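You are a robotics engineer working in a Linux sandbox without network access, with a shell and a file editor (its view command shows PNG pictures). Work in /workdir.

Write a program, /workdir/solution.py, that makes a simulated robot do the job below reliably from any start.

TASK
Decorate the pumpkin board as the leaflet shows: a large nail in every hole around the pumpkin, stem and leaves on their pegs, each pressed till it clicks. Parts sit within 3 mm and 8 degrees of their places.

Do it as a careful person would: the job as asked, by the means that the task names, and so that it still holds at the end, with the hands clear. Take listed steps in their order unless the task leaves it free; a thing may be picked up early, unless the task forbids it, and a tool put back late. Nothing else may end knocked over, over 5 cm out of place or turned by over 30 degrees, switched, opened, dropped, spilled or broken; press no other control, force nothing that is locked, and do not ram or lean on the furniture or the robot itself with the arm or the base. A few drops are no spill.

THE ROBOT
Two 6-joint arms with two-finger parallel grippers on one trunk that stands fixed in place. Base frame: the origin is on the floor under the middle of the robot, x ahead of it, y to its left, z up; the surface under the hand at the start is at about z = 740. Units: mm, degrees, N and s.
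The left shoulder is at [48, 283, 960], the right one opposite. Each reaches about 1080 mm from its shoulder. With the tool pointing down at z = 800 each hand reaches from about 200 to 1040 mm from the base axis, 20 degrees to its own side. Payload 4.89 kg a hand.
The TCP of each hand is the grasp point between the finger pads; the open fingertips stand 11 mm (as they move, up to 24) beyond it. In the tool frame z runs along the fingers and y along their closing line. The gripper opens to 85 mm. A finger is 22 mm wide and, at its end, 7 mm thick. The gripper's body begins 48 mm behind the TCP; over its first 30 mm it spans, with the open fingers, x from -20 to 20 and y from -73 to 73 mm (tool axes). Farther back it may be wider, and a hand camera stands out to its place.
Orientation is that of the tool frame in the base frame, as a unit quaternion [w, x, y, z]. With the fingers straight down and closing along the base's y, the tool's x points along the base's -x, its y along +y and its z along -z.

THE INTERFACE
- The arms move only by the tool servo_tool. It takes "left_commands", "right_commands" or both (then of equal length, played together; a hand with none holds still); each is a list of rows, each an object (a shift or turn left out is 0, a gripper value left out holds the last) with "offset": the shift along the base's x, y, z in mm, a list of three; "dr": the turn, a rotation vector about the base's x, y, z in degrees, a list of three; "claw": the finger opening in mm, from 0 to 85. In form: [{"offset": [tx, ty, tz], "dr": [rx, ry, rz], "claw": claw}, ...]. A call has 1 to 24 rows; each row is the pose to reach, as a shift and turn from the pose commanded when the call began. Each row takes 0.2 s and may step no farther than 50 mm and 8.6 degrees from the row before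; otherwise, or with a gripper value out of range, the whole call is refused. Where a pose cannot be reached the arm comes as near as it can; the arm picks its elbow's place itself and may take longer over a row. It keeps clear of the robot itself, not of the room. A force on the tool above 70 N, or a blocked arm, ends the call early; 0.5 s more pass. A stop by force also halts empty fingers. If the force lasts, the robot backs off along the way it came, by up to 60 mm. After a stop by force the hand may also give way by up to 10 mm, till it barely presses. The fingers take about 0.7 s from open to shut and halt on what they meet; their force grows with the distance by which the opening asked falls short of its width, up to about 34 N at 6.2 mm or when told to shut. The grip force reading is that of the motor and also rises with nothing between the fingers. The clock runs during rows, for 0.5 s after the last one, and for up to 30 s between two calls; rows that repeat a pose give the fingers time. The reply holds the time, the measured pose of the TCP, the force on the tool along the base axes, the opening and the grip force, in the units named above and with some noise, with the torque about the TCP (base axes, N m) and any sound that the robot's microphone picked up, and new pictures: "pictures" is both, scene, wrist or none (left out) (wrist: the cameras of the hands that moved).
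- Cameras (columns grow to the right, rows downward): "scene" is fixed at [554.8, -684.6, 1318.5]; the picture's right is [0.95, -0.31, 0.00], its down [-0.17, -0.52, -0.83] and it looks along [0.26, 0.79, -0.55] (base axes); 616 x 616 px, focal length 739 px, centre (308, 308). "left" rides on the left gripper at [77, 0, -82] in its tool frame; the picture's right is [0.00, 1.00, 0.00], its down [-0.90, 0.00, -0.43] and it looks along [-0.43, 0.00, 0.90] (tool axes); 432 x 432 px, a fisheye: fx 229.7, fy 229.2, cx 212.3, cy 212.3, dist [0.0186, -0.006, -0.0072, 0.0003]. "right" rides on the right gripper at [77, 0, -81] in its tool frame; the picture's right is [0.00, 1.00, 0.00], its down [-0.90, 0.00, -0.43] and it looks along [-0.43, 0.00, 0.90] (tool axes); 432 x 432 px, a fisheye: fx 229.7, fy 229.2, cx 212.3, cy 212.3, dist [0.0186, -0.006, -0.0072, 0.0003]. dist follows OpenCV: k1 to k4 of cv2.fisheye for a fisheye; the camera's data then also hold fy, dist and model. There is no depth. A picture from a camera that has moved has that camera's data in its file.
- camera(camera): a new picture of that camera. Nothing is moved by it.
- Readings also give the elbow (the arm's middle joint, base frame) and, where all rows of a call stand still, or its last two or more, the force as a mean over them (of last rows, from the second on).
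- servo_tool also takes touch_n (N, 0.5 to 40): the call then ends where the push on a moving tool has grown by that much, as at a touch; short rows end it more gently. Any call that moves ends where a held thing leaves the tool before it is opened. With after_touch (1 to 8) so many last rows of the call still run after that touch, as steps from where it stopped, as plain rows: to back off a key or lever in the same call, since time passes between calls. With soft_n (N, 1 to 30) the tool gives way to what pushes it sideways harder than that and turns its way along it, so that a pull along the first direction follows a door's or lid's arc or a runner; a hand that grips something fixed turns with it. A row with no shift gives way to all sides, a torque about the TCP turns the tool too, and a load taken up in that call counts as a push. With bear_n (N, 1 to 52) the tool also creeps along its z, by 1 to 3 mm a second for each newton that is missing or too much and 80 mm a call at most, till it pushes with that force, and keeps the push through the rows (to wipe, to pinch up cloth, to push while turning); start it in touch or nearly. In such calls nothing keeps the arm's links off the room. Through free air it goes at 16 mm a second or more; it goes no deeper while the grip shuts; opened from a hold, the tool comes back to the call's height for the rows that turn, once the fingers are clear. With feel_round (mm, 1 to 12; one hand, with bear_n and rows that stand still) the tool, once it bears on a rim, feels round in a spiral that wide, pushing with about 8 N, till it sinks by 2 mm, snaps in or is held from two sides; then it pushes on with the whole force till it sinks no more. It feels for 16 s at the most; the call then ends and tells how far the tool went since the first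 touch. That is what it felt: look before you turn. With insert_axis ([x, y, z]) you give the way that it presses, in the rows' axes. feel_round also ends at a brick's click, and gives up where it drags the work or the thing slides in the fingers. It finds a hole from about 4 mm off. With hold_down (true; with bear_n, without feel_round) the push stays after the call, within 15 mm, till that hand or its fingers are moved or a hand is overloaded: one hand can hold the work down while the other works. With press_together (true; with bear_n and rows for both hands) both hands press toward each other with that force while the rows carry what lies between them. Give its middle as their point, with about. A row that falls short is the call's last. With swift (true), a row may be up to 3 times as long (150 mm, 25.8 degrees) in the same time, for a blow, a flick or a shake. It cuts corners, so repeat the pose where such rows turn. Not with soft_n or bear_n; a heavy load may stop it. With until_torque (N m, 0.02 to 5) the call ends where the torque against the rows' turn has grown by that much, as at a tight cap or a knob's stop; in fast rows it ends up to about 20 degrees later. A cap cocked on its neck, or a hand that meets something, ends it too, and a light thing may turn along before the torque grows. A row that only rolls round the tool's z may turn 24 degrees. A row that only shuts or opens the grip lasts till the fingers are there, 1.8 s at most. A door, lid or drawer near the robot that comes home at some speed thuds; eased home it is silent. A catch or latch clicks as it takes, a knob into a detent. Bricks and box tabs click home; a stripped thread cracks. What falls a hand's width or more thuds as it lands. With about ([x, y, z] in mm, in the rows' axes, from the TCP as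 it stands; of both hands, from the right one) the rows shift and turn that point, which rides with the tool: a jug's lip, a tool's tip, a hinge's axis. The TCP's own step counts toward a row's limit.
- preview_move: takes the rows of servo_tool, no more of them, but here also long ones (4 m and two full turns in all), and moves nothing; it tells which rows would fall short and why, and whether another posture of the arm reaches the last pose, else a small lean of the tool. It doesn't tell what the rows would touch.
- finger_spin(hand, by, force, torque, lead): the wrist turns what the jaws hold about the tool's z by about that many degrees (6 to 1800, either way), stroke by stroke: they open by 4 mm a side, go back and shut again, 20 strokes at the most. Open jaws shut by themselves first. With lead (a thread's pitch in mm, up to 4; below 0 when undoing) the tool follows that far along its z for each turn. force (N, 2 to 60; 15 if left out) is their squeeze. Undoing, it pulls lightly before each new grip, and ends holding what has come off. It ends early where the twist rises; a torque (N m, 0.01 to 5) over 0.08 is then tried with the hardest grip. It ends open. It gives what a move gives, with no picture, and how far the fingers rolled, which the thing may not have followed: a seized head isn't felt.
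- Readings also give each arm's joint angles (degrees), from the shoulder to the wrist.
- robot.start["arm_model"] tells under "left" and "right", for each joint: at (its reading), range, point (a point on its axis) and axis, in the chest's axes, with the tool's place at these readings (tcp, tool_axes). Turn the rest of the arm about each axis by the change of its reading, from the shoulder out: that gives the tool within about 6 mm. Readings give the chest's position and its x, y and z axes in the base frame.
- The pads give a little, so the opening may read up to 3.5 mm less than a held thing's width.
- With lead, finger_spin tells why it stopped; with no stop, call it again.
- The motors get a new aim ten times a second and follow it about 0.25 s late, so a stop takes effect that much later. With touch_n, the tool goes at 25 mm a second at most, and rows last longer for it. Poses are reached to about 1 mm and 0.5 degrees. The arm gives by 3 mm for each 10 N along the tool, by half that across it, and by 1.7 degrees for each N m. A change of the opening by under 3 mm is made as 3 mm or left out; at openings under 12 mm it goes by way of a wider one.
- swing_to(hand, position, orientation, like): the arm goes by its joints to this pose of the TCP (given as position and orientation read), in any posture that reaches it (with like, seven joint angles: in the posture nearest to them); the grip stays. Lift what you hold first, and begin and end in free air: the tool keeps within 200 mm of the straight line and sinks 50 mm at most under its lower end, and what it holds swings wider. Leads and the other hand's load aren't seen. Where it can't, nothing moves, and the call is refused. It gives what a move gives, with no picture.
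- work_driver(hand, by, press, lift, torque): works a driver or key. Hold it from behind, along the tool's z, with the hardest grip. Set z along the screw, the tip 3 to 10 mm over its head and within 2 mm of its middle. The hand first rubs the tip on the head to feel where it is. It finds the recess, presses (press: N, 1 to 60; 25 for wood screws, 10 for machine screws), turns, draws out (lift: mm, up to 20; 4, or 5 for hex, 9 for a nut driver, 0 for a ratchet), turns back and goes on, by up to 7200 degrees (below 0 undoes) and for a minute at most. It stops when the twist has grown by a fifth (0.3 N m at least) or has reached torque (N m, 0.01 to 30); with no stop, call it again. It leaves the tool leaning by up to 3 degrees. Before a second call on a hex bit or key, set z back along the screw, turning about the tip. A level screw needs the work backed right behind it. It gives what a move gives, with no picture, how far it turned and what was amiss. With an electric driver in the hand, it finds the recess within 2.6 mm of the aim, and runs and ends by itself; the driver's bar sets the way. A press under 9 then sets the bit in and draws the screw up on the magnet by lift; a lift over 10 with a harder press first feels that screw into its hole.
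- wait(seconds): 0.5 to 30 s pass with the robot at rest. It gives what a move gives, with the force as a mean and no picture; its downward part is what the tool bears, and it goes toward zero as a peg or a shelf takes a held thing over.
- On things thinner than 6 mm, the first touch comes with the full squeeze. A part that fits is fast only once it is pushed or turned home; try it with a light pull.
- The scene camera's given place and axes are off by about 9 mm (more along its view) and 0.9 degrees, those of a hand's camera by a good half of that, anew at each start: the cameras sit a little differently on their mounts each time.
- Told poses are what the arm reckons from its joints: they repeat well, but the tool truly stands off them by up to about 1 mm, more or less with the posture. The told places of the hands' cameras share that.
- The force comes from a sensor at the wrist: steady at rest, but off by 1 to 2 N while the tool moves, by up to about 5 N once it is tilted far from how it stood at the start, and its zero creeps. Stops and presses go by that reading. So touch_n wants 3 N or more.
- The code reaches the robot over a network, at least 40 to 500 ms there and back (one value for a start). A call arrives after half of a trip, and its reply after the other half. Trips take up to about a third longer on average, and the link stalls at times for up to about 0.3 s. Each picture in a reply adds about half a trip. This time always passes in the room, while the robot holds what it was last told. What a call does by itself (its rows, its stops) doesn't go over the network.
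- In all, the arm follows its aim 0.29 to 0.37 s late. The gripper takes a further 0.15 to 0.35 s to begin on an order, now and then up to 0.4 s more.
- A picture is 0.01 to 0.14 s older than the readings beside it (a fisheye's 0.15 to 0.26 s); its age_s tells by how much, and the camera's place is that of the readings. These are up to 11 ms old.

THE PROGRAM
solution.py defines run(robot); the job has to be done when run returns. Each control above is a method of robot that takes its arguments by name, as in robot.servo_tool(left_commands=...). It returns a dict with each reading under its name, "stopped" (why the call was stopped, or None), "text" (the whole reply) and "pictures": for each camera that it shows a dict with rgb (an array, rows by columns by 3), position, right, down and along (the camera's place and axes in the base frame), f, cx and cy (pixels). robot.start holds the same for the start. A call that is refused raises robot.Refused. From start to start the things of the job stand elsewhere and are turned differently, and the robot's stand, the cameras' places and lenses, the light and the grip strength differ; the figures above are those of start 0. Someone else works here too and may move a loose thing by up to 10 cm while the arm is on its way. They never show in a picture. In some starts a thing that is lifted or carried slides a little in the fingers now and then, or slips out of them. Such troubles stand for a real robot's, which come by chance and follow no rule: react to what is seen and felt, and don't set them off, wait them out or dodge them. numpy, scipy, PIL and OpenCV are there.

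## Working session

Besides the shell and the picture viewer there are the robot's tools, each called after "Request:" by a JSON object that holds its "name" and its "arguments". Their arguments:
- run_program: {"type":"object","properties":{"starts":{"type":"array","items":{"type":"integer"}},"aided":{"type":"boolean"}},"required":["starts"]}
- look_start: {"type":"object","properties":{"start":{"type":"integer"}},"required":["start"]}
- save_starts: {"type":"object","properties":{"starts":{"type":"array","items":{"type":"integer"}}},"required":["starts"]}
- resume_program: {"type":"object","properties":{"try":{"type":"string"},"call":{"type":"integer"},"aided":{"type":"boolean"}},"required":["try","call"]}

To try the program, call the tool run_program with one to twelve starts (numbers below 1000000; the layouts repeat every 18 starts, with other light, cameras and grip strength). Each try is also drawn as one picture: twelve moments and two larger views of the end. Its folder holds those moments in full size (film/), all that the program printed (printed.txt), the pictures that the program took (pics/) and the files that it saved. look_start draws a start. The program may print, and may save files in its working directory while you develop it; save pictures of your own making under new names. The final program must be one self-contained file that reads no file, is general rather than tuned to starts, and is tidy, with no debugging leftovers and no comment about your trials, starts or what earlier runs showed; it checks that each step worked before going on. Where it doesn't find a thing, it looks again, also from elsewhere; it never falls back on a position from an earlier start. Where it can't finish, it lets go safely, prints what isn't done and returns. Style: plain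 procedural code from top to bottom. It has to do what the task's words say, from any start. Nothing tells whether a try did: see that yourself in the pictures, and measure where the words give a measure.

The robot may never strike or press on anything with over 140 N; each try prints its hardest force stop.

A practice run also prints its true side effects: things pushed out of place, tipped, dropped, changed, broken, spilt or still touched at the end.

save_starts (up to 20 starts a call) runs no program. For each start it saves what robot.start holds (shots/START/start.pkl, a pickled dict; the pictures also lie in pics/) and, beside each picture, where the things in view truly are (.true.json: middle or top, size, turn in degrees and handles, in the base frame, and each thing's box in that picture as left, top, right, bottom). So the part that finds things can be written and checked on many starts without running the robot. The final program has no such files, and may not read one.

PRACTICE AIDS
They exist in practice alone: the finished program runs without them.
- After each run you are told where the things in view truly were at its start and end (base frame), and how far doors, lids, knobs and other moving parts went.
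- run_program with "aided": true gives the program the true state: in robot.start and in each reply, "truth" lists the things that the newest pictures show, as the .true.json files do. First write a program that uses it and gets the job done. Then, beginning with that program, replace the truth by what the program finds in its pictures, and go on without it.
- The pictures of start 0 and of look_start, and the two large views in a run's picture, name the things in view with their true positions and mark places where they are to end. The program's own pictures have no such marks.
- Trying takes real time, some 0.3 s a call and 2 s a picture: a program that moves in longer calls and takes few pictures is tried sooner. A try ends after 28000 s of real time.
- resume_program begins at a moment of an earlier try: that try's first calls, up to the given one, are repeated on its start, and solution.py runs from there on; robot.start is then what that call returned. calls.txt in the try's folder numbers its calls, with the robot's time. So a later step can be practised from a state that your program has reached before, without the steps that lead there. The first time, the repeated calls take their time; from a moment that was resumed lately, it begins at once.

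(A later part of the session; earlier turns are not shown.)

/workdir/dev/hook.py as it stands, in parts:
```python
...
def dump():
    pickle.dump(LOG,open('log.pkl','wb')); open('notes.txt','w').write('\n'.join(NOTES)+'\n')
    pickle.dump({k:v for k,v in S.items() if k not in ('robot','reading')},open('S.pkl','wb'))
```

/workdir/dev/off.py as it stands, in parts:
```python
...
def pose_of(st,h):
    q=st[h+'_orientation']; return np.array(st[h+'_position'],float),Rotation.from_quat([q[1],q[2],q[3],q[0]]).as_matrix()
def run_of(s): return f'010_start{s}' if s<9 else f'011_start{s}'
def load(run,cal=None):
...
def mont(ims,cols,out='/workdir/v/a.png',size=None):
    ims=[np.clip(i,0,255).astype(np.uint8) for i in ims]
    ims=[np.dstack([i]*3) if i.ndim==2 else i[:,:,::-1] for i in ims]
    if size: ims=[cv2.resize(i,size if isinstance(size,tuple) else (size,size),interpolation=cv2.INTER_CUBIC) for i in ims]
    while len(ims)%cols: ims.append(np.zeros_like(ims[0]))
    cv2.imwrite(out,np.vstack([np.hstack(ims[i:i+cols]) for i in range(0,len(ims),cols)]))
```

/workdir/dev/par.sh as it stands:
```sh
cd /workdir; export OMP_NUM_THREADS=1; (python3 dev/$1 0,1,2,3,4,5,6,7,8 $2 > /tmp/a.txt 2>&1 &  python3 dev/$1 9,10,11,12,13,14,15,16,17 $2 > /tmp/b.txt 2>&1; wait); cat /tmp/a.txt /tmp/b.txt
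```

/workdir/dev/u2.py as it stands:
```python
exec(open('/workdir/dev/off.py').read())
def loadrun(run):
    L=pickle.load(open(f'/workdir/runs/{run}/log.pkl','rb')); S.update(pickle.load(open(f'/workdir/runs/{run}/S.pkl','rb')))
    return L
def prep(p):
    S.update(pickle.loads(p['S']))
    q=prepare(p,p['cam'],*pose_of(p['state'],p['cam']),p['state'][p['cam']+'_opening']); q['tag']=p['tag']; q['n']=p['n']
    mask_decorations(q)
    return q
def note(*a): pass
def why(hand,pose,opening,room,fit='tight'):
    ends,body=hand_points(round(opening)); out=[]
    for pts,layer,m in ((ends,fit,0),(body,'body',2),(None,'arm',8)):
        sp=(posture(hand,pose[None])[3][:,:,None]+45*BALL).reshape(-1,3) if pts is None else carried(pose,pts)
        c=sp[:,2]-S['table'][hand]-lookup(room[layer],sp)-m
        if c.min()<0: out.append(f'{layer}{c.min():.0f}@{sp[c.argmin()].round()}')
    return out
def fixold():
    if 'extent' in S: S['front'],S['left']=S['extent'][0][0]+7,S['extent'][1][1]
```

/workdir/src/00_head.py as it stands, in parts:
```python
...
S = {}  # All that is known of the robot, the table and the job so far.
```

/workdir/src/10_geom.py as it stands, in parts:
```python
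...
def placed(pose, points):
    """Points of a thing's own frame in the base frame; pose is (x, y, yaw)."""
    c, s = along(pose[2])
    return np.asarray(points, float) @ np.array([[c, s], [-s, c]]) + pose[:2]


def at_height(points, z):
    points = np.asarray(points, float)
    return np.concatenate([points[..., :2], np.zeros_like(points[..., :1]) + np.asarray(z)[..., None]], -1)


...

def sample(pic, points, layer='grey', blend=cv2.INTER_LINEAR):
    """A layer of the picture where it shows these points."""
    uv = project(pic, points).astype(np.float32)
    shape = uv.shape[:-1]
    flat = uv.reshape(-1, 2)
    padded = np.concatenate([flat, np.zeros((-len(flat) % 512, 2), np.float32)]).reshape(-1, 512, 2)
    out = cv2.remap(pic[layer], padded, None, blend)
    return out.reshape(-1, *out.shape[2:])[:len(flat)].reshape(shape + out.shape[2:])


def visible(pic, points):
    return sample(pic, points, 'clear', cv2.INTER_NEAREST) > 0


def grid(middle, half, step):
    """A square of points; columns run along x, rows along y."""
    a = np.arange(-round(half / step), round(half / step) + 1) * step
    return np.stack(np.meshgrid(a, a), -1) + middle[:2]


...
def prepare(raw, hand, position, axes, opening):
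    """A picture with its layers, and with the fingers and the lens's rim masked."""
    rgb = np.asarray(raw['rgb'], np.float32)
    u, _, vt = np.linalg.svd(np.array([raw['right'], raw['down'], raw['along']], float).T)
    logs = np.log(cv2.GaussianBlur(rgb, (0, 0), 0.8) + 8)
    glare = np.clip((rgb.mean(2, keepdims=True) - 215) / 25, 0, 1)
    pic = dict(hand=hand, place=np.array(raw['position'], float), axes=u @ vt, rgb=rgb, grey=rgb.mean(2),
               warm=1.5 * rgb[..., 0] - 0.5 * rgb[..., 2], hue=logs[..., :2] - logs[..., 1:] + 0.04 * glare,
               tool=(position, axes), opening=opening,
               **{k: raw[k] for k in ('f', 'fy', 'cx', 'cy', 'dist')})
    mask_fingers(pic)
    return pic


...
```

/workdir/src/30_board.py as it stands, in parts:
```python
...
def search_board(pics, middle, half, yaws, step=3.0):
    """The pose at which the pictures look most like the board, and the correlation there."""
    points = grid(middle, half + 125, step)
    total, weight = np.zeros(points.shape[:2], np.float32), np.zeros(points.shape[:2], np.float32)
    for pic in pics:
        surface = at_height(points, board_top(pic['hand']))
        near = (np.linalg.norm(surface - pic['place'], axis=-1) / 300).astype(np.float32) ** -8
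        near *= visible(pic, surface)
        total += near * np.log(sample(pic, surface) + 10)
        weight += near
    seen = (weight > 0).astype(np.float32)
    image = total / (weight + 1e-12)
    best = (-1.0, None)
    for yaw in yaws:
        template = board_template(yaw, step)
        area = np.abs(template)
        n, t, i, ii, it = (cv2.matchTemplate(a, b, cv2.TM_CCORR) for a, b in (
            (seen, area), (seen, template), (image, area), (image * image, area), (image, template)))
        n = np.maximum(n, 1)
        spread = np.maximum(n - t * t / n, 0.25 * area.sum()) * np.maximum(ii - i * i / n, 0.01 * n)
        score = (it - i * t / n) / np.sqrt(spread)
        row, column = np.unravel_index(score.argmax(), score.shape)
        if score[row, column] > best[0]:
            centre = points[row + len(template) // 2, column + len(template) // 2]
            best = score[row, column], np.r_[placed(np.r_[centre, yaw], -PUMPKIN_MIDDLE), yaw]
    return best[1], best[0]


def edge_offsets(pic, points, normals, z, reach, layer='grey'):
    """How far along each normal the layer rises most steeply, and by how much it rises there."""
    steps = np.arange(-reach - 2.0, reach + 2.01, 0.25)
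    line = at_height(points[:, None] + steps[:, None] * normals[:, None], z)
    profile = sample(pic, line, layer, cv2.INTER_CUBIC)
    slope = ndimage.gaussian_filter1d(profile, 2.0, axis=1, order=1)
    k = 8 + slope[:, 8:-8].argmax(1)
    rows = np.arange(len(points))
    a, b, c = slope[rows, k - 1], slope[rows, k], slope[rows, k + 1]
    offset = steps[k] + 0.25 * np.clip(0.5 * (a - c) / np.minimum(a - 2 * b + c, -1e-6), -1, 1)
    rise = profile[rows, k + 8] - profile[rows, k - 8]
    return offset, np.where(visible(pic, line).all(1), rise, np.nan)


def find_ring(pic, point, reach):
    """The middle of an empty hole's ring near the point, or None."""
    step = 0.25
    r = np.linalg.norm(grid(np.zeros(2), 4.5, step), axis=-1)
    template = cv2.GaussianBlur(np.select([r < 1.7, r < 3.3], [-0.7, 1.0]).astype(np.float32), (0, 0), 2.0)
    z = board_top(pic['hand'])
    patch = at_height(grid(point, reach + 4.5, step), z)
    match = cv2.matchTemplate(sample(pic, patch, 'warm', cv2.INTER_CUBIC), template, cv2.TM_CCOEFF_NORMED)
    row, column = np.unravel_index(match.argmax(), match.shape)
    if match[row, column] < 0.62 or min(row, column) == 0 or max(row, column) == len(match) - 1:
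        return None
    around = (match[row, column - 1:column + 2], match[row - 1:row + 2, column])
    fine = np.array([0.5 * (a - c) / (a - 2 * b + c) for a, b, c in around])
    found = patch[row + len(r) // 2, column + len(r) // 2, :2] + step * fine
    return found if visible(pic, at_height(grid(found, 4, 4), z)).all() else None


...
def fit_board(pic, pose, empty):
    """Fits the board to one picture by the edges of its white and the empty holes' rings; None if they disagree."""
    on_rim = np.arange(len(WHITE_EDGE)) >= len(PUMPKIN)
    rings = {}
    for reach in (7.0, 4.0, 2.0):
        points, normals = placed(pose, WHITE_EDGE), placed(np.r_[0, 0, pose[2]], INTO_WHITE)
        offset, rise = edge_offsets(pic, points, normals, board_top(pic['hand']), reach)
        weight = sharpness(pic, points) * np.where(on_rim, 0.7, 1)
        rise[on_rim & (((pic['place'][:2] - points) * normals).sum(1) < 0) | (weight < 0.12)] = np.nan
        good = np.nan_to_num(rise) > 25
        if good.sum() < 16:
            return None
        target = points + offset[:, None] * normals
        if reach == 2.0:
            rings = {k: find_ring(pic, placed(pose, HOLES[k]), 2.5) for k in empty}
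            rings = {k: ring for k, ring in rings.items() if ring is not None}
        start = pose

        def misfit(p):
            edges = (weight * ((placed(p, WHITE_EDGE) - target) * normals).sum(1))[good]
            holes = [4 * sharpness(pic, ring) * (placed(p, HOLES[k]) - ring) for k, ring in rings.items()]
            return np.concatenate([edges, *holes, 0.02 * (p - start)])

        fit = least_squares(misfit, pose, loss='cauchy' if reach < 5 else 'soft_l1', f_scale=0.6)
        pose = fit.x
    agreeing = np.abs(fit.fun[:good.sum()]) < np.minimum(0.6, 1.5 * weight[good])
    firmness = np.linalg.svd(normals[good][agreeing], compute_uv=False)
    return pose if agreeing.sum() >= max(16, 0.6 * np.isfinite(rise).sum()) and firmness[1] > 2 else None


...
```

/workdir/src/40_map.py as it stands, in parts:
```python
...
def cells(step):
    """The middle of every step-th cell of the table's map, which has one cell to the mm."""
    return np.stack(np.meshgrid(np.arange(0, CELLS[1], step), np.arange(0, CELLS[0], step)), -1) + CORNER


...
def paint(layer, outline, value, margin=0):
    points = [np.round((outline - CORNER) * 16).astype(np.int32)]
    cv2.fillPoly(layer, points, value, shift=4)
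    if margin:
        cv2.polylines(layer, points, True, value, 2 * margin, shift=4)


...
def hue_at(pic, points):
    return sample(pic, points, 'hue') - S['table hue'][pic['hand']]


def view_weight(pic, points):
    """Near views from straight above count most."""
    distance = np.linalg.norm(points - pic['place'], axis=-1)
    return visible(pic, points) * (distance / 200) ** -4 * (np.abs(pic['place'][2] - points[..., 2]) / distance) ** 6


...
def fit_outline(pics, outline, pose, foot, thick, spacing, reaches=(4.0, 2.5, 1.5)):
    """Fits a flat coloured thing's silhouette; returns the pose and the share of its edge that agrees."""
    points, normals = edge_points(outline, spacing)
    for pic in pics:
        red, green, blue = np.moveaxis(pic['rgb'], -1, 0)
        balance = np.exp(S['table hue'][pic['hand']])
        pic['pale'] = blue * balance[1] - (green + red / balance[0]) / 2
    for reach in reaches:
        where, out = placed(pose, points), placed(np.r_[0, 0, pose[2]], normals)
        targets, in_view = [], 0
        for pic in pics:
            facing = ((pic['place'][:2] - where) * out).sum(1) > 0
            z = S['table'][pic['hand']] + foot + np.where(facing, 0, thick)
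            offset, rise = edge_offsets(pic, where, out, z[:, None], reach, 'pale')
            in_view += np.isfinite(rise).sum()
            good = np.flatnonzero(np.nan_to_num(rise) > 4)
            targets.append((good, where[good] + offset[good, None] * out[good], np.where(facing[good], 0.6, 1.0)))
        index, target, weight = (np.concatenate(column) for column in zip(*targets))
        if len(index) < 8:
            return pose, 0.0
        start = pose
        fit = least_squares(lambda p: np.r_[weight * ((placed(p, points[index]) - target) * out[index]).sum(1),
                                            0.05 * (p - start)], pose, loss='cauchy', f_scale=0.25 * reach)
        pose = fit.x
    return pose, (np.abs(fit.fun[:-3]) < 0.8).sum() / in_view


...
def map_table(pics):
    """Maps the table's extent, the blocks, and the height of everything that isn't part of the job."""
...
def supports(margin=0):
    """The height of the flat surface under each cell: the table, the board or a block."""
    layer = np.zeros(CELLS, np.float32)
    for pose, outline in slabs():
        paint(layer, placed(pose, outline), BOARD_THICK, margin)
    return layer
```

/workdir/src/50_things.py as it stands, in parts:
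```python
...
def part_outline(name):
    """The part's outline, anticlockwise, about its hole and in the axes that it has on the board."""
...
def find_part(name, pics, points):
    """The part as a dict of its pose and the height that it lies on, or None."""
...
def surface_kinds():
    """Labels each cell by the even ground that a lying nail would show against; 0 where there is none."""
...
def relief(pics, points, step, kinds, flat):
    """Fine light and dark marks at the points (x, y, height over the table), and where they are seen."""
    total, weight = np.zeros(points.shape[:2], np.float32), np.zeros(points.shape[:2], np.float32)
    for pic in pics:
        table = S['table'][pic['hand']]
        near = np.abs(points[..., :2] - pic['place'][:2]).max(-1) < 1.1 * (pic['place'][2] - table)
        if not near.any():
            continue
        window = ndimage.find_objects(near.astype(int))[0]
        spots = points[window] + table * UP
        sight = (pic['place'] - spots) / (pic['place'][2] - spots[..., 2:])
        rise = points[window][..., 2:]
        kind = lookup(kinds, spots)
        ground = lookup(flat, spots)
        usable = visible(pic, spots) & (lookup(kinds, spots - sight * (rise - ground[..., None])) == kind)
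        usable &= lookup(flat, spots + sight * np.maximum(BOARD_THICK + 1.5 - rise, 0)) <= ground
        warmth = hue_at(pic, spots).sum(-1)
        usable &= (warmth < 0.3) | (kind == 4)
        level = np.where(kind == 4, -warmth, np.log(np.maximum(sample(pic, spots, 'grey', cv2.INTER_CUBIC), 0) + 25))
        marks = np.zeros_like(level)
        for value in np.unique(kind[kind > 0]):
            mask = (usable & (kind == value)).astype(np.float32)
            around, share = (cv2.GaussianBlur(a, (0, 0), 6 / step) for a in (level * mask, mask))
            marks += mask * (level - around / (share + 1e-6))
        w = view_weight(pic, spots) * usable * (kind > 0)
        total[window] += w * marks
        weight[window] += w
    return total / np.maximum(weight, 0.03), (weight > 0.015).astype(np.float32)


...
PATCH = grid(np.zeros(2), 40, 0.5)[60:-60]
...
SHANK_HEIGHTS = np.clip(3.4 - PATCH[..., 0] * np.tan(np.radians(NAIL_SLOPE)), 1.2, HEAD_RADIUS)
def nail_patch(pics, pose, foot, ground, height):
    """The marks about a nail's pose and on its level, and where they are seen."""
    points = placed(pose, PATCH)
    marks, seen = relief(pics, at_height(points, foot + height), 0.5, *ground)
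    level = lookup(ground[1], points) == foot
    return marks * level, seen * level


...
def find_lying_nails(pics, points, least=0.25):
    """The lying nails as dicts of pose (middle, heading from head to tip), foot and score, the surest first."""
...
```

```bash
cd /workdir; for f in w4.py w6.py w10.py w11.py t18.py; do echo "## $f"; cat dev/$f; done
```

```text
## w4.py
exec(open('/workdir/dev/u2.py').read())
cal=pickle.load(open('/workdir/dev/cal.pkl','rb'))
for s in map(int,sys.argv[1].split(',')):
    t0=time.time()
    pics,things=load(run_of(s),cal[s]); S.update(pickle.load(open(f'/workdir/dev/map{s}.pkl','rb'))); fixold(); S['set']=[]
    parts,_,_=pickle.load(open(f'/workdir/dev/things{s}.pkl','rb'))
    for n,p in parts.items(): paint(S['others'],placed(p['pose'],part_outline(n)),0,14)
    S['loose']=list(parts.values())
    N=find_lying_nails(pics,cells(1)[360:1400,100:900],0.1)
    T=np.array([t['centre'] for t in things if t['name']=='large nail'])
    ground=surface_kinds(),supports(1)
    for n in N:
        n['d']=np.linalg.norm(T[:,:2]-n['pose'][:2],axis=1).min(); n['s']=s; n['kind']=int(lookup(ground[0],n['pose']))
        near=sorted(pics,key=lambda pic:-view_weight(pic,at_height(n['pose'],740)))[:8]
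        n['P']={8:nail_patch(near,n['pose'],n['foot'],ground,SHANK_HEIGHTS)[:2]}
        n['rgb']=sample(near[0],at_height(placed(n['pose'],PATCH),740+n['foot']+4),'rgb',cv2.INTER_CUBIC)
    pickle.dump(N,open(f'/workdir/dev/cand{s}.pkl','wb'))
    print([t.round().tolist() for t in T if min(np.linalg.norm(t[:2]-n['pose'][:2]) for n in N)>7],s,len(T),sum(n['d']<7 for n in N),len(N),round(time.time()-t0))
## w6.py
exec(open('/workdir/dev/u2.py').read())
N=[n for s in range(18) for n in pickle.load(open(f'dev/cand{s}.pkl','rb'))]
pos=[n for n in N if n['d']<7]; neg=[n for n in N if n['d']>=7]
for k in ('score','share','strength','lead'):
    print(k,'pos',np.percentile([n[k] for n in pos],[0,1,3,5,10,25,50]).round(3).tolist(),'neg',np.percentile([n[k] for n in neg],[50,75,90,95,99]).round(3).tolist(),len(pos),len(neg))
print('d',np.percentile([n['d'] for n in pos],[50,90,99,100]))
bad=sorted(pos,key=lambda n:n['score'])[:8]+sorted(pos,key=lambda n:n['lead'])[:8]+sorted(neg,key=lambda n:-n['score'])[:16]
ims=[]
for n in bad:
    m,w=n['P'][8]; a=np.dstack([128+m*400]*3)*np.where(w[...,None]>0,1,[1,.5,.5])
    im=cv2.resize(np.vstack([a,n['rgb']]).clip(0,255).astype(np.uint8),None,fx=2.0,fy=2.0,interpolation=cv2.INTER_CUBIC)
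    cv2.putText(im,f"{n['s']} {n['pose'][:2].round()} d{n['d']:.0f} s{n['score']:.2f} {n['strength']:.2f} L{n['lead']:.2f}",(3,13),0,0.45,(255,255,0),1); ims.append(im)
mont(ims,4)
## w10.py
exec(open('/workdir/dev/u2.py').read())
G=pickle.load(open('dev/aloft.pkl','rb')); half=int(sys.argv[1].split(',')[0])//9; out=[]
for g in G[half::2]:
    S.update(pickle.load(open(f"dev/base_{g['run']}.pkl",'rb'))); S['others']=S['others'].astype(np.float32)
    pics=[prep(p) for p in g['pics']]; ground=surface_kinds(),supports(1)
    N=find_lying_nails(pics,grid(g['at'],160 if len(pics)==5 else 50,1.0),0.1)
    for n in N: n['d']=np.linalg.norm(g['T'][:,:2]-n['pose'][:2],axis=1).min(); n['mine']=np.linalg.norm(g['at'][:2]-n['pose'][:2])<8
    if not any(n['mine'] for n in N): N.append(dict(pose=np.r_[g['at'][:2],0],foot=18.,score=0,lead=0,d=0,mine=True))
    for n in N:
        if n['mine'] or n['d']>8:
            near=sorted(pics,key=lambda pic:-view_weight(pic,at_height(n['pose'],740)))
            n['P']=nail_patch(near,n['pose'],n['foot'],ground,SHANK_HEIGHTS)[:2]; n['s']=f"{g['run'][9:]}:{pics[0]['n']}x{len(pics)}"
            n['rgb']=sample(near[0],at_height(placed(n['pose'],PATCH),740+n['foot']+4),'rgb',cv2.INTER_CUBIC); out.append(n)
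pickle.dump(out,open(f'/tmp/al{half}.pkl','wb'))
## w11.py
exec(open('/workdir/dev/u2.py').read())
N=[n for h in (0,1) for n in pickle.load(open(f'/tmp/al{h}.pkl','rb'))]
pos=sorted([n for n in N if n['mine']],key=lambda n:n['score']); neg=sorted([n for n in N if not n['mine']],key=lambda n:-n['score'])
print('pos',[round(float(n['score']),2) for n in pos]); print('neg',[round(float(n['score']),2) for n in neg[:25]]); print('d',np.sort([n['d'] for n in pos])[-8:].round(1))
ims=[]
for n in pos[:8]+neg[:20]:
    m,w=n['P']; a=np.dstack([128+m*400]*3)*np.where(w[...,None]>0,1,[1,.5,.5])
    im=cv2.resize(np.vstack([a,n['rgb']]).clip(0,255).astype(np.uint8),None,fx=2.0,fy=2.0,interpolation=cv2.INTER_CUBIC)
    cv2.putText(im,f"{n['s']} d{n['d']:.0f} s{n['score']:.2f} L{n['lead']:.2f} {n.get('info','')}",(3,13),0,0.45,(255,255,0),1); ims.append(im)
mont(ims,4)
## t18.py
exec(open('/workdir/dev/off.py').read())
PARK={h:np.array([420,370*SIDE[h],1000,0,0.]) for h in HANDS}
def setup(s):
    S.update(pickle.load(open(f'/workdir/dev/map{s}.pkl','rb')))
    parts,N,St=pickle.load(open(f'/workdir/dev/things{s}.pkl','rb'))
    for n,p in parts.items(): paint(S['others'],placed(p['pose'],part_outline(n)),0,14)
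    L=pickle.load(open(f'/workdir/runs/{run_of(s)}/log.pkl','rb'))
    T=[t for p in L for t in p.get('truth') or [] if t['name']=='large nail']
    N=[n for n in N if min(np.linalg.norm(n['pose'][:2]-t['centre'][:2]) for t in T)<7 or n['score']>0.55]
    S['loose']=[dict(t,failed=[]) for t in list(parts.values())+N+St]; S['done']=[]; S['pose']=dict(PARK); S['active']='right'
if __name__=='__main__':
  for s in map(int,sys.argv[1].split(',')):
    setup(s); out=[]; t0=time.time()
    for goal in list(PEGS)+list(range(16)):
        cands=[t for t in S['loose'] if t['name']==(goal if goal in PEGS else 'nail')]
        plan=None
        for t in cands:
            plan=plan_pick(t,goal)
            if plan: break
        if plan is None:
            out.append(f'NONE{goal}:'+str([t['pose'].round().tolist() for t in cands]))
            if goal in PEGS: continue
            break
        c,h,g,d=plan; S['active']=h; S['loose']=[u for u in S['loose'] if u is not t]
        room=obstacles(h,None,t['foot']); load=load_of(h,t,g)
        a=hover(h,grip_pose(h,t,g),g['opening'],room,load); room=obstacles(h)
        v=next(viewpoints(h,t['pose'][:2],[(a[3],a[4],0)],room,50),None)
        tag=f"{h[0]}{g['kind'][0:2]}{g['tilt']:.0f}:{c:.0f}"
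        if v is None: tag+='!V'
        elif route(h,PARK[h],v,50,room) is None: tag+='!R0'
        if d:
            if goal in PEGS: b=hover(h,grip_pose(h,on_board(goal),g),g['width'],room,load)
            else:
                yaw=setting_yaws(h,goal,room)[0]; b=nail_pose(h,placed(S['board'],PUMPKIN_MIDDLE)-20*along(yaw),14,yaw)
        else:
            r=plan_rest(h,t,g,goal); tag='*'+tag
            b=None if r is None else hover(h,grip_pose(h,r,g),g['width'],room,load)
        if b is None: tag+='!B'
        elif route(h,a,b,g['width'],room,load) is None: tag+='!R1'
        out.append(tag); S['done'].append(goal)
    print(s,*out,f'{time.time()-t0:.0f}s',flush=True)
```

```bash
cd /workdir; cat > dev/x3.py <<'EOF'
exec(open('/workdir/dev/u2.py').read())
L=loadrun('015_start0'); spot=np.array([888,-239.])
first=[p for p in L if p['n']<180 and 'survey' in p['tag']+'' or p['n']<180 and 'calibrate' in p['tag']]
pics=[prep(p) for p in first]; print(len(pics))
S['loose']=[]; S['set']=[]; S['done']=[]
N=find_lying_nails(pics,grid(spot,60,1.0),0.0)
print([(n['pose'].round(),round(float(n['score']),2),round(float(n['lead']),2)) for n in N])
near=sorted(pics,key=lambda pic:-view_weight(pic,at_height(spot,740)))[:7]
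ims=[]
for p in near:
    print(p['n'],p['place'].round(),view_weight(p,at_height(spot,740)))
    ims.append(sample(p,at_height(grid(spot,40,0.25),743),'rgb',cv2.INTER_CUBIC))
ground=surface_kinds(),supports(1); pts=grid(spot,40,0.25)
m,w=relief(pics,at_height(pts,3.4),0.25,*ground); ims.append(128+m*800)
mont(ims,4)
EOF
python3 dev/x3.py
```

```text
52
[(array([ 903., -192.,  189.]), 0.97, 0.54), (array([ 834., -289.,  133.]), 0.26, 0.09), (array([ 888., -240.,   86.]), 0.23, 0.11), (array([ 844., -269.,  134.]), 0.19, 0.0), (array([ 819., -216.,  227.]), 0.18, 0.53), (array([ 845., -190.,  269.]), 0.1, 0.04), (array([ 907., -180.,  194.]), 0.05, 0.11), (array([ 836., -299.,  181.]), 0.03, 0.11)]
65 [ 823. -172.  965.] 0.28150753052297917
63 [ 823. -307.  964.] 0.2799017782925078
71 [ 959. -173.  980.] 0.22752611329802297
73 [ 959. -307.  980.] 0.22184992397288536
26 [ 959. -280. 1090.] 0.08133739187340396
20 [ 773. -280. 1091.] 0.05954633146340493
59 [ 683. -172.  965.] 0.02398541292835177
```

View /workdir/v/a.png

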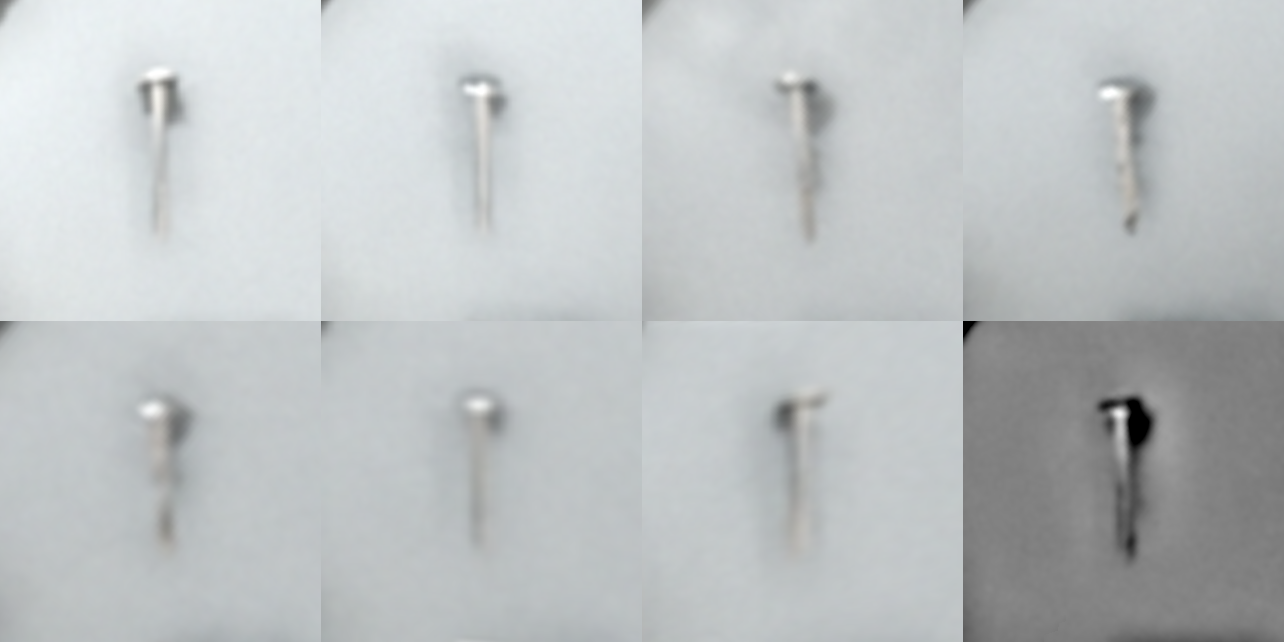

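```bash
cd /workdir; cat > dev/y0.py <<'EOF'
# truth per layout
exec(open('/workdir/dev/u2.py').read())
TR={}
for s in range(18):
    L=pickle.load(open(f'/workdir/runs/{run_of(s)}/log.pkl','rb')); things=[]
    for p in L:
        for t in p.get('truth') or []:
            if not any(u['name']==t['name'] and np.linalg.norm(np.subtract(u['centre'],t['centre']))<2 for u in things): things.append(t)
    TR[s]=things; print(s,sum(t['name']=='large nail' for t in things),end='; ')
pickle.dump(TR,open('dev/truth.pkl','wb'))
EOF
python3 dev/y0.py
cat > dev/y1.py <<'EOF'
exec(open('/workdir/dev/u2.py').read())
import os
cal=pickle.load(open('/workdir/dev/cal.pkl','rb')); TR=pickle.load(open('/workdir/dev/truth.pkl','rb'))
RUNS=[run_of(s) for s in range(18)]+[r for r in sorted(os.listdir('/workdir/runs')) if r>='014' and os.path.exists(f'/workdir/runs/{r}/S.pkl')]
def first_survey(run):
    s=int(run.split('start')[1])%18
    if run<'012':
        pics,things=load(run,cal[s]); S.update(pickle.load(open(f'/workdir/dev/map{s}.pkl','rb'))); fixold()
    else:
        L=loadrun(run); fixold(); k=next(i for i,p in enumerate(L) if not any(w in p['tag'] for w in ('survey','calibrate')))
        S['set']=[];S['done']=[]
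        pics=[prepare(p,p['cam'],*pose_of(p['state'],p['cam']),p['state'][p['cam']+'_opening']) for p in L[:k]]
        S['board']=pickle.loads(L[k]['S'])['board']; S['blocks']=pickle.loads(L[k]['S'])['blocks']
    S['set']=[]; S['done']=[]
    parts,_,_=pickle.load(open(f'/workdir/dev/things{s}.pkl','rb'))
    for n,p in parts.items(): paint(S['others'],placed(p['pose'],part_outline(n)),0,14)
    S['loose']=list(parts.values())
    return pics,np.array([t['centre'] for t in TR[s] if t['name']=='large nail' and t['centre'][2]<750])
if __name__=='__main__' and len(sys.argv)>2:
  half=int(sys.argv[1].split(',')[0])//9; out=[]; WARM=float(sys.argv[2])
  for run in RUNS[half::2]:
    pics,T=first_survey(run)
    N=find_lying_nails(pics,cells(1)[360:1400,100:900],0.1)
    ground=surface_kinds(),supports(1)
    for t in T:
        if min(np.linalg.norm(t[:2]-n['pose'][:2]) for n in N)>7: N.append(dict(pose=np.r_[t[:2],0],foot=0.,score=0,lead=0))
    for n in N:
        n['d']=np.linalg.norm(T[:,:2]-n['pose'][:2],axis=1).min(); n['s']=run[1:3]+':'+run[9:]; n['mine']=n['d']<7
        near=sorted(pics,key=lambda pic:-view_weight(pic,at_height(n['pose'],740)))[:8]
        n['P']=nail_patch(near,n['pose'],n['foot'],ground,SHANK_HEIGHTS)[:2]
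        n['rgb']=sample(near[0],at_height(placed(n['pose'],PATCH),740+n['foot']+4),'rgb',cv2.INTER_CUBIC)
    out+=N
  pickle.dump(out,open(f'/tmp/al{half}.pkl','wb'))
EOF
cat > dev/y2.py <<'EOF'
exec(open('/workdir/dev/u2.py').read())
N=[n for h in (0,1) for n in pickle.load(open(f'/tmp/al{h}.pkl','rb'))]
pos=sorted([n for n in N if n['mine']],key=lambda n:n['score']); neg=sorted([n for n in N if not n['mine']],key=lambda n:-n['score'])
print(len(pos),'pos',[round(float(n['score']),2) for n in pos[:24]],np.median([n['score'] for n in pos]).round(2)); print('neg',[round(float(n['score']),2) for n in neg[:24]],sum(n['score']>0.25 for n in neg)); print('d',np.percentile([n['d'] for n in pos],[50,90,99]).round(2),'lead',np.percentile([n['lead'] for n in pos],[2,5,10,25,50]).round(2))
ims=[]
for n in pos[:12]+neg[:16]:
    m,w=n['P']; a=np.dstack([128+m*400]*3)*np.where(w[...,None]>0,1,[1,.5,.5])
    im=cv2.resize(np.vstack([a,n['rgb']]).clip(0,255).astype(np.uint8),None,fx=2.0,fy=2.0,interpolation=cv2.INTER_CUBIC)
    cv2.putText(im,f"{n['s']} {n['pose'][:2].round()} s{n['score']:.2f} L{n['lead']:.2f} {n.get('info','')}",(3,13),0,0.42,(255,255,0),1); ims.append(im)
mont(ims,4)
EOF
python3 - <<'EOF'
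import re
p='/workdir/src/50_things.py'; s=open(p).read()
s=s.replace("""        level = np.where(kind == 4, -warmth, np.log(np.maximum(sample(pic, spots, 'grey', cv2.INTER_CUBIC), 0) + 25))
""","""        light = np.log(np.maximum(sample(pic, spots, 'grey', cv2.INTER_CUBIC), 0) + 25)
        level = np.where(kind == 4, -warmth, light + WARM * warmth * (kind == 1))
""").replace("G0=0.04\n","G0=0.04\nWARM=0.0\n")
open(p,'w').write(s)
EOF
time bash dev/par.sh y1.py 0; python3 dev/y2.py
```

```text
0 16; 1 16; 2 16; 3 16; 4 16; 5 16; 6 16; 7 15; 8 16; 9 15; 10 16; 11 16; 12 15; 13 16; 14 16; 15 16; 16 16; 17 15; 
Still running in the background as job /tmp/bash_jobs.1000/4da24381973a (pid 31481).
```

```bash
cd /workdir; tail -5 /tmp/bash_jobs.1000/4da24381973a/stdout; cat /tmp/bash_jobs.1000/4da24381973a/stderr | tail -5
```

```text
0 16; 1 16; 2 16; 3 16; 4 16; 5 16; 6 16; 7 15; 8 16; 9 15; 10 16; 11 16; 12 15; 13 16; 14 16; 15 16; 16 16; 17 15; 243 pos [0.0, 0.28, 0.29, 0.36, 0.37, 0.41, 0.44, 0.51, 0.54, 0.55, 0.56, 0.57, 0.57, 0.58, 0.58, 0.59, 0.6, 0.6, 0.61, 0.62, 0.63, 0.64, 0.64, 0.64] 0.84
neg [0.63, 0.61, 0.53, 0.51, 0.51, 0.51, 0.5, 0.5, 0.49, 0.49, 0.48, 0.47, 0.47, 0.46, 0.45, 0.43, 0.43, 0.43, 0.42, 0.41, 0.41, 0.4, 0.4, 0.4] 115
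d [0.82 1.52 2.28] lead [0.23 0.32 0.37 0.42 0.51]

real	12m51.495s
user	16m5.909s
sys	2m0.808s
```

View /workdir/v/a.png

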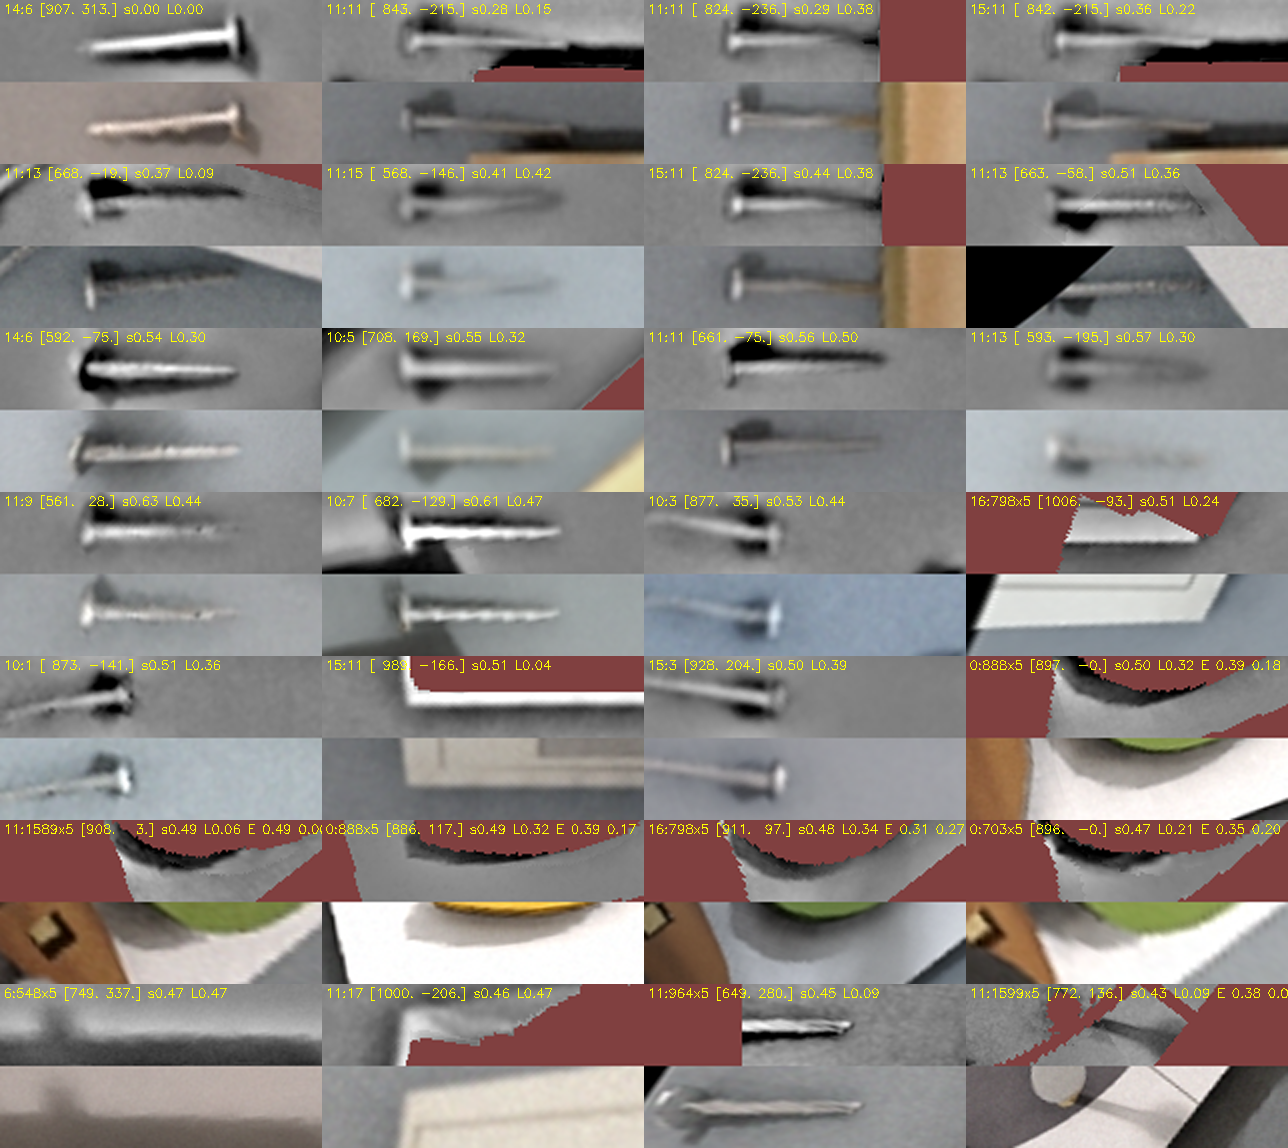

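```bash
cd /workdir; cat > dev/y3.py <<'EOF'
import sys; sys.argv=sys.argv[:1]
exec(open('/workdir/dev/y1.py').read())
import resource,cProfile,pstats
def mem(): return resource.getrusage(resource.RUSAGE_SELF).ru_maxrss//1024
print(mem()); pics,T=first_survey('014_start6'); print(len(pics),mem())
pr=cProfile.Profile(); pr.enable()
N=find_lying_nails(pics,cells(1)[360:1400,100:900],0.1); print(mem())
pr.disable(); pstats.Stats(pr).sort_stats('cumtime').print_stats(14)
print([(n['pose'].round(),round(float(n['score']),2)) for n in N if np.linalg.norm(n['pose'][:2]-(907,313))<50])
pr=cProfile.Profile(); pr.enable()
map_table(pics); print(mem()); find_part('stem',pics,cells(2)); print(mem())
pr.disable(); pstats.Stats(pr).sort_stats('cumtime').print_stats(8)
EOF
python3 dev/y3.py | cut -c1-150 | grep -v '^$'
```

```text
99
299 1921
1921
         4258754 function calls in 79.254 seconds
   Ordered by: cumulative time
   List reduced from 223 to 14 due to restriction <14>
   ncalls  tottime  percall  cumtime  percall filename:lineno(function)
        1    0.000    0.000   79.208   79.208 /workdir/src/50_things.py:291(find_lying_nails)
        1    0.020    0.020   56.118   56.118 /workdir/src/50_things.py:231(nails_by_streaks)
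      701    7.729    0.011   47.729    0.068 /workdir/src/50_things.py:77(relief)
    54692    0.480    0.000   23.351    0.000 /workdir/src/10_geom.py:80(sample)
        1    0.050    0.050   23.024   23.024 /workdir/src/50_things.py:264(nails_by_edges)
        2    3.310    1.655   21.628   10.814 /workdir/src/50_things.py:248(edge_field)
      100    0.006    0.000   20.445    0.204 /workdir/src/50_things.py:201(fit_lying_nail)
    54692   16.669    0.000   19.683    0.000 /workdir/src/10_geom.py:71(project)
    36397    3.397    0.000   16.104    0.000 /workdir/src/40_map.py:44(view_weight)
      700    0.002    0.000   15.176    0.022 /workdir/src/50_things.py:203(patch_at)
      700    0.014    0.000   15.175    0.022 /workdir/src/50_things.py:157(nail_patch)
    99590   15.153    0.000   15.153    0.000 {method 'reduce' of 'numpy.ufunc' objects}
    42296    0.097    0.000   11.318    0.000 /workdir/src/10_geom.py:90(visible)
    22544    0.016    0.000    9.297    0.000 {method 'max' of 'numpy.ndarray' objects}
[(array([883., 315., 173.]), 0.31), (array([932., 277.,   9.]), 0.28)]
1921
1921
         197007 function calls (196856 primitive calls) in 44.254 seconds
   Ordered by: cumulative time
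   List reduced from 344 to 8 due to restriction <8>
   ncalls  tottime  percall  cumtime  percall filename:lineno(function)
        1    0.007    0.007   34.304   34.304 /workdir/src/40_map.py:176(map_table)
        3    6.549    2.183   20.481    6.827 /workdir/src/40_map.py:50(hue_mosaic)
        1    3.005    3.005   19.465   19.465 /workdir/src/40_map.py:62(carve)
     2853    0.178    0.000   14.784    0.005 /workdir/src/10_geom.py:80(sample)
     2853   10.724    0.004   12.335    0.004 /workdir/src/10_geom.py:71(project)
        1    0.001    0.001    9.946    9.946 /workdir/src/50_things.py:23(find_part)
     1196    0.902    0.001    8.941    0.007 /workdir/src/40_map.py:40(hue_at)
     5529    7.145    0.001    7.145    0.001 {method 'reduce' of 'numpy.ufunc' objects}
```

```bash
cd /workdir; cp -r src /tmp/src_bak_015b; python3 - <<'EOF'
import re
def sub(f,a,b,n=1):
    p='/workdir/src/'+f; s=open(p).read(); assert s.count(a)>=1,(f,a); open(p,'w').write(s.replace(a,b))
sub('10_geom.py','''def sample(pic, points, layer='grey', blend=cv2.INTER_LINEAR):
    """A layer of the picture where it shows these points."""''','''def sample(pic, points, layer, blend=cv2.INTER_LINEAR):
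    """A layer of the picture's size, read where the picture shows these points."""''')
sub('10_geom.py',"cv2.remap(pic[layer], padded","cv2.remap(layer, padded")
sub('10_geom.py',"sample(pic, points, 'clear', cv2.INTER_NEAREST)","sample(pic, points, pic['clear'], cv2.INTER_NEAREST)")
sub('10_geom.py','''def visible(pic, points):''','''def mixed(pic, shares):
    """A layer of so much of the picture's red, green and blue."""
    return cv2.transform(pic['rgb'].astype(np.float32), np.array([shares], np.float32))


def visible(pic, points):''')
sub('10_geom.py','''axes=u @ vt, rgb=rgb, grey=rgb.mean(2),
               warm=1.5 * rgb[..., 0] - 0.5 * rgb[..., 2], hue=logs[..., :2] - logs[..., 1:] + 0.04 * glare,
               tool=(position, axes), opening=opening,
''','''axes=u @ vt, tool=(position, axes), opening=opening,
               rgb=rgb.astype(np.uint8), grey=rgb.mean(2), hue=logs[..., :2] - logs[..., 1:] + 0.04 * glare,
''')
sub('30_board.py',"np.log(sample(pic, surface) + 10)","np.log(sample(pic, surface, pic['grey']) + 10)")
sub('30_board.py',"def edge_offsets(pic, points, normals, z, reach, layer='grey'):","def edge_offsets(pic, layer, points, normals, z, reach):")
sub('30_board.py',"match = cv2.matchTemplate(sample(pic, patch, 'warm', cv2.INTER_CUBIC), template, cv2.TM_CCOEFF_NORMED)",
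 "warm = sample(pic, patch, mixed(pic, (1.5, 0, -0.5)), cv2.INTER_CUBIC)\n    match = cv2.matchTemplate(warm, template, cv2.TM_CCOEFF_NORMED)")
sub('30_board.py',"edge_offsets(pic, points, normals, board_top","edge_offsets(pic, pic['grey'], points, normals, board_top")
sub('40_map.py',"sample(pic, points, 'hue')","sample(pic, points, pic['hue'])")
sub('40_map.py','''    for pic in pics:
        red, green, blue = np.moveaxis(pic['rgb'], -1, 0)
        balance = np.exp(S['table hue'][pic['hand']])
        pic['pale'] = blue * balance[1] - (green + red / balance[0]) / 2
''','')
sub('40_map.py','''            offset, rise = edge_offsets(pic, where, out, z[:, None], reach, 'pale')
''','''            balance = np.exp(S['table hue'][pic['hand']])
            pale = mixed(pic, (-0.5 / balance[0], -0.5, balance[1]))
            offset, rise = edge_offsets(pic, pale, where, out, z[:, None], reach)
''')
sub('50_things.py',"sample(pic, spots, 'grey', cv2.INTER_CUBIC)","sample(pic, spots, pic['grey'], cv2.INTER_CUBIC)")
sub('50_things.py','''        near = np.abs(points[..., :2] - pic['place'][:2]).max(-1) < 1.1 * (pic['place'][2] - table)
        if not near.any():
            continue
        window = ndimage.find_objects(near.astype(int))[0]
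''','''        near = np.maximum(*(np.abs(points[..., k] - pic['place'][k]) for k in (0, 1))) < 1.1 * (pic['place'][2] - table)
        if not near.any():
            continue
        window = ndimage.find_objects(near.astype(np.uint8))[0]
''')
EOF
sed -i "s/,'rgb',cv2.INTER_CUBIC)/,near[0]['rgb'],cv2.INTER_CUBIC)/" dev/y1.py dev/w10.py
python3 - <<'EOF'
p='/workdir/dev/y1.py'; s=open(p).read()
s=s.replace("k=next(i for i,p in enumerate(L) if not any(w in p['tag'] for w in ('survey','calibrate')))","k=next(i for i,p in enumerate(L) if not any(w in p['tag'] for w in ('survey','calibrate')) or i>25 and 'high' in p['tag'])")
s=s.replace("    out+=N\n","    out+=N; del pics\n")
open(p,'w').write(s)
EOF
python3 dev/y3.py | cut -c1-150 | grep -v '^$'
```

```text
99
49 513
513
         3055502 function calls in 30.002 seconds
   Ordered by: cumulative time
   List reduced from 227 to 14 due to restriction <14>
   ncalls  tottime  percall  cumtime  percall filename:lineno(function)
        1    0.003    0.003   29.958   29.958 /workdir/src/50_things.py:291(find_lying_nails)
        1    0.020    0.020   24.097   24.097 /workdir/src/50_things.py:231(nails_by_streaks)
      100    0.006    0.000   17.926    0.179 /workdir/src/50_things.py:201(fit_lying_nail)
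      701    2.150    0.003   16.452    0.023 /workdir/src/50_things.py:77(relief)
      700    0.002    0.000   12.509    0.018 /workdir/src/50_things.py:203(patch_at)
      700    0.014    0.000   12.508    0.018 /workdir/src/50_things.py:157(nail_patch)
    27216    0.201    0.000    7.793    0.000 /workdir/src/10_geom.py:80(sample)
    27216    5.255    0.000    6.358    0.000 /workdir/src/10_geom.py:71(project)
        1    0.068    0.068    5.786    5.786 /workdir/src/50_things.py:264(nails_by_edges)
      300    1.804    0.006    5.248    0.017 /workdir/src/50_things.py:182(slide_to_head)
    10528    0.970    0.000    4.634    0.000 /workdir/src/40_map.py:44(view_weight)
        2    0.617    0.309    4.054    2.027 /workdir/src/50_things.py:248(edge_field)
    23033    2.796    0.000    3.853    0.000 /workdir/src/40_map.py:18(lookup)
    16058    0.044    0.000    3.711    0.000 /workdir/src/10_geom.py:95(visible)
[(array([907., 313., 175.]), 1.05), (array([937., 279.,   8.]), 0.16), (array([934., 305., 333.]), 0.16)]
513
513
         89404 function calls (89264 primitive calls) in 12.127 seconds
   Ordered by: cumulative time
   List reduced from 342 to 8 due to restriction <8>
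   ncalls  tottime  percall  cumtime  percall filename:lineno(function)
        1    0.007    0.007    9.124    9.124 /workdir/src/40_map.py:174(map_table)
        5    0.031    0.006    3.981    0.796 /workdir/src/40_map.py:85(match_outline)
        1    0.428    0.428    3.905    3.905 /workdir/src/40_map.py:62(carve)
        3    1.229    0.410    3.902    1.301 /workdir/src/40_map.py:50(hue_mosaic)
      330    3.901    0.012    3.901    0.012 {filter2D}
        1    0.004    0.004    3.453    3.453 /workdir/src/40_map.py:129(find_blocks)
        1    0.001    0.001    2.998    2.998 /workdir/src/50_things.py:23(find_part)
      603    0.030    0.000    2.438    0.004 /workdir/src/10_geom.py:80(sample)
```

```bash
cd /workdir; (for w in 0 1.0; do rm -f /tmp/al?.pkl; bash dev/par.sh y1.py $w; python3 dev/y2.py; cp v/a.png v/warm$w.png; mkdir -p /tmp/w$w; cp /tmp/al?.pkl /tmp/w$w/; done) > /tmp/warm.txt 2>&1; cat /tmp/warm.txt
```

```text
Still running in the background as job /tmp/bash_jobs.1000/9a7078a73065 (pid 31638).
```

```bash
cd /workdir; grep -v "as much as was asked" runs/015_start0/notes.txt | awk '$1>=318 && $1<=400' | cut -c1-180; grep -c "" runs/01[45]*/notes.txt; grep -E "look .*-> None" runs/01[345]*/notes.txt | awk '{for(i=1;i<=NF;i++) if($i=="->" && $(i-1)>0.6) print}' | cut -c1-120 | head -30
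```

```text
319 t712 GOAL 1 right shank 40 False
324 t722 look nail [961.82 107.28 192.49] 0.62 -> (array([962.49, 107.89, 193.1 ]), 0.66, 0.32)
327 t731 take right shank 40 0 [-8.98  0.   22.66] touched True 0.92 [-0.1   0.06  0.53]
329 t734 width 3.20 28.00
330 t736 TROUBLE RuntimeError('there is no way to carry the nail') 
330 t736 TROUBLE RuntimeError('there is no way to carry the nail') 
333 t746 search [951.1  105.24]
348 t787 doubt None
358 t816 look nail [1008.93  243.91  198.87] 0.40 -> None
358 t816 doubt None
365 t834 look nail [924.3   96.08 198.77] 0.34 -> None
365 t834 doubt None
374 t863 look nail [904.46  -1.04 308.77] 0.32 -> None
374 t863 GOAL 1 right shank 40 False
378 t870 doubt (array([962.59, 107.63, 194.02]), 0.61, 0.23)
387 t907 look nail [962.63 107.51 192.8 ] 0.76 -> (array([962.51, 107.7 , 194.17]), 0.65, 0.35)
391 t927 take right shank 40 0 [-8.98  0.   22.66] touched True 0.72 [0.23 0.07 0.33]
393 t930 width 3.20 28.60
394 t932 TEXT stopped in row 8 (right hand): the held thing left the tool; the commanded pose is now the measured one
394 t932 TROUBLE RuntimeError('the right hand was stopped on its way') 
394 t932 search [951.6 104.8]
runs/014_start0/notes.txt:478
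runs/014_start1/notes.txt:996
runs/014_start3/notes.txt:822
runs/014_start4/notes.txt:285
runs/014_start5/notes.txt:258
runs/014_start6/notes.txt:294
runs/015_start0/notes.txt:454
runs/015_start11/notes.txt:356
runs/015_start16/notes.txt:328
runs/015_start3/notes.txt:448
runs/015_start6/notes.txt:799
runs/015_start0/notes.txt:466 t1124 look nail [540. 140.  40.] 1.00 -> None
runs/015_start11/notes.txt:1677 t3566 look nail [580. 140.  40.] 1.00 -> None
runs/015_start3/notes.txt:1174 t3162 look nail [580. 240.  40.] 1.00 -> None
runs/015_start3/notes.txt:1243 t3347 look nail [580. 240.  40.] 1.00 -> None
```

```bash
cd /workdir; cat /tmp/warm.txt
```

```text
458 pos [0.23, 0.28, 0.29, 0.36, 0.37, 0.38, 0.38, 0.41, 0.44, 0.44, 0.51, 0.51, 0.51, 0.54, 0.54, 0.55, 0.55, 0.56, 0.56, 0.57, 0.57, 0.57, 0.58, 0.58] 0.84
neg [0.96, 0.7, 0.63, 0.61, 0.53, 0.51, 0.51, 0.51, 0.5, 0.46, 0.45, 0.45, 0.43, 0.43, 0.42, 0.42, 0.42, 0.4, 0.39, 0.39, 0.38, 0.37, 0.37, 0.37] 92
d [0.83 1.46 1.94] lead [0.24 0.31 0.36 0.42 0.51]
458 pos [0.39, 0.39, 0.45, 0.54, 0.55, 0.55, 0.56, 0.56, 0.58, 0.58, 0.59, 0.6, 0.61, 0.61, 0.62, 0.63, 0.63, 0.63, 0.63, 0.63, 0.64, 0.64, 0.64, 0.64] 0.89
neg [1.0, 0.76, 0.69, 0.65, 0.58, 0.52, 0.52, 0.51, 0.51, 0.49, 0.46, 0.44, 0.41, 0.41, 0.4, 0.4, 0.4, 0.4, 0.39, 0.39, 0.38, 0.38, 0.37, 0.36] 97
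d [0.82 1.44 1.9 ] lead [0.25 0.3  0.36 0.43 0.51]
```

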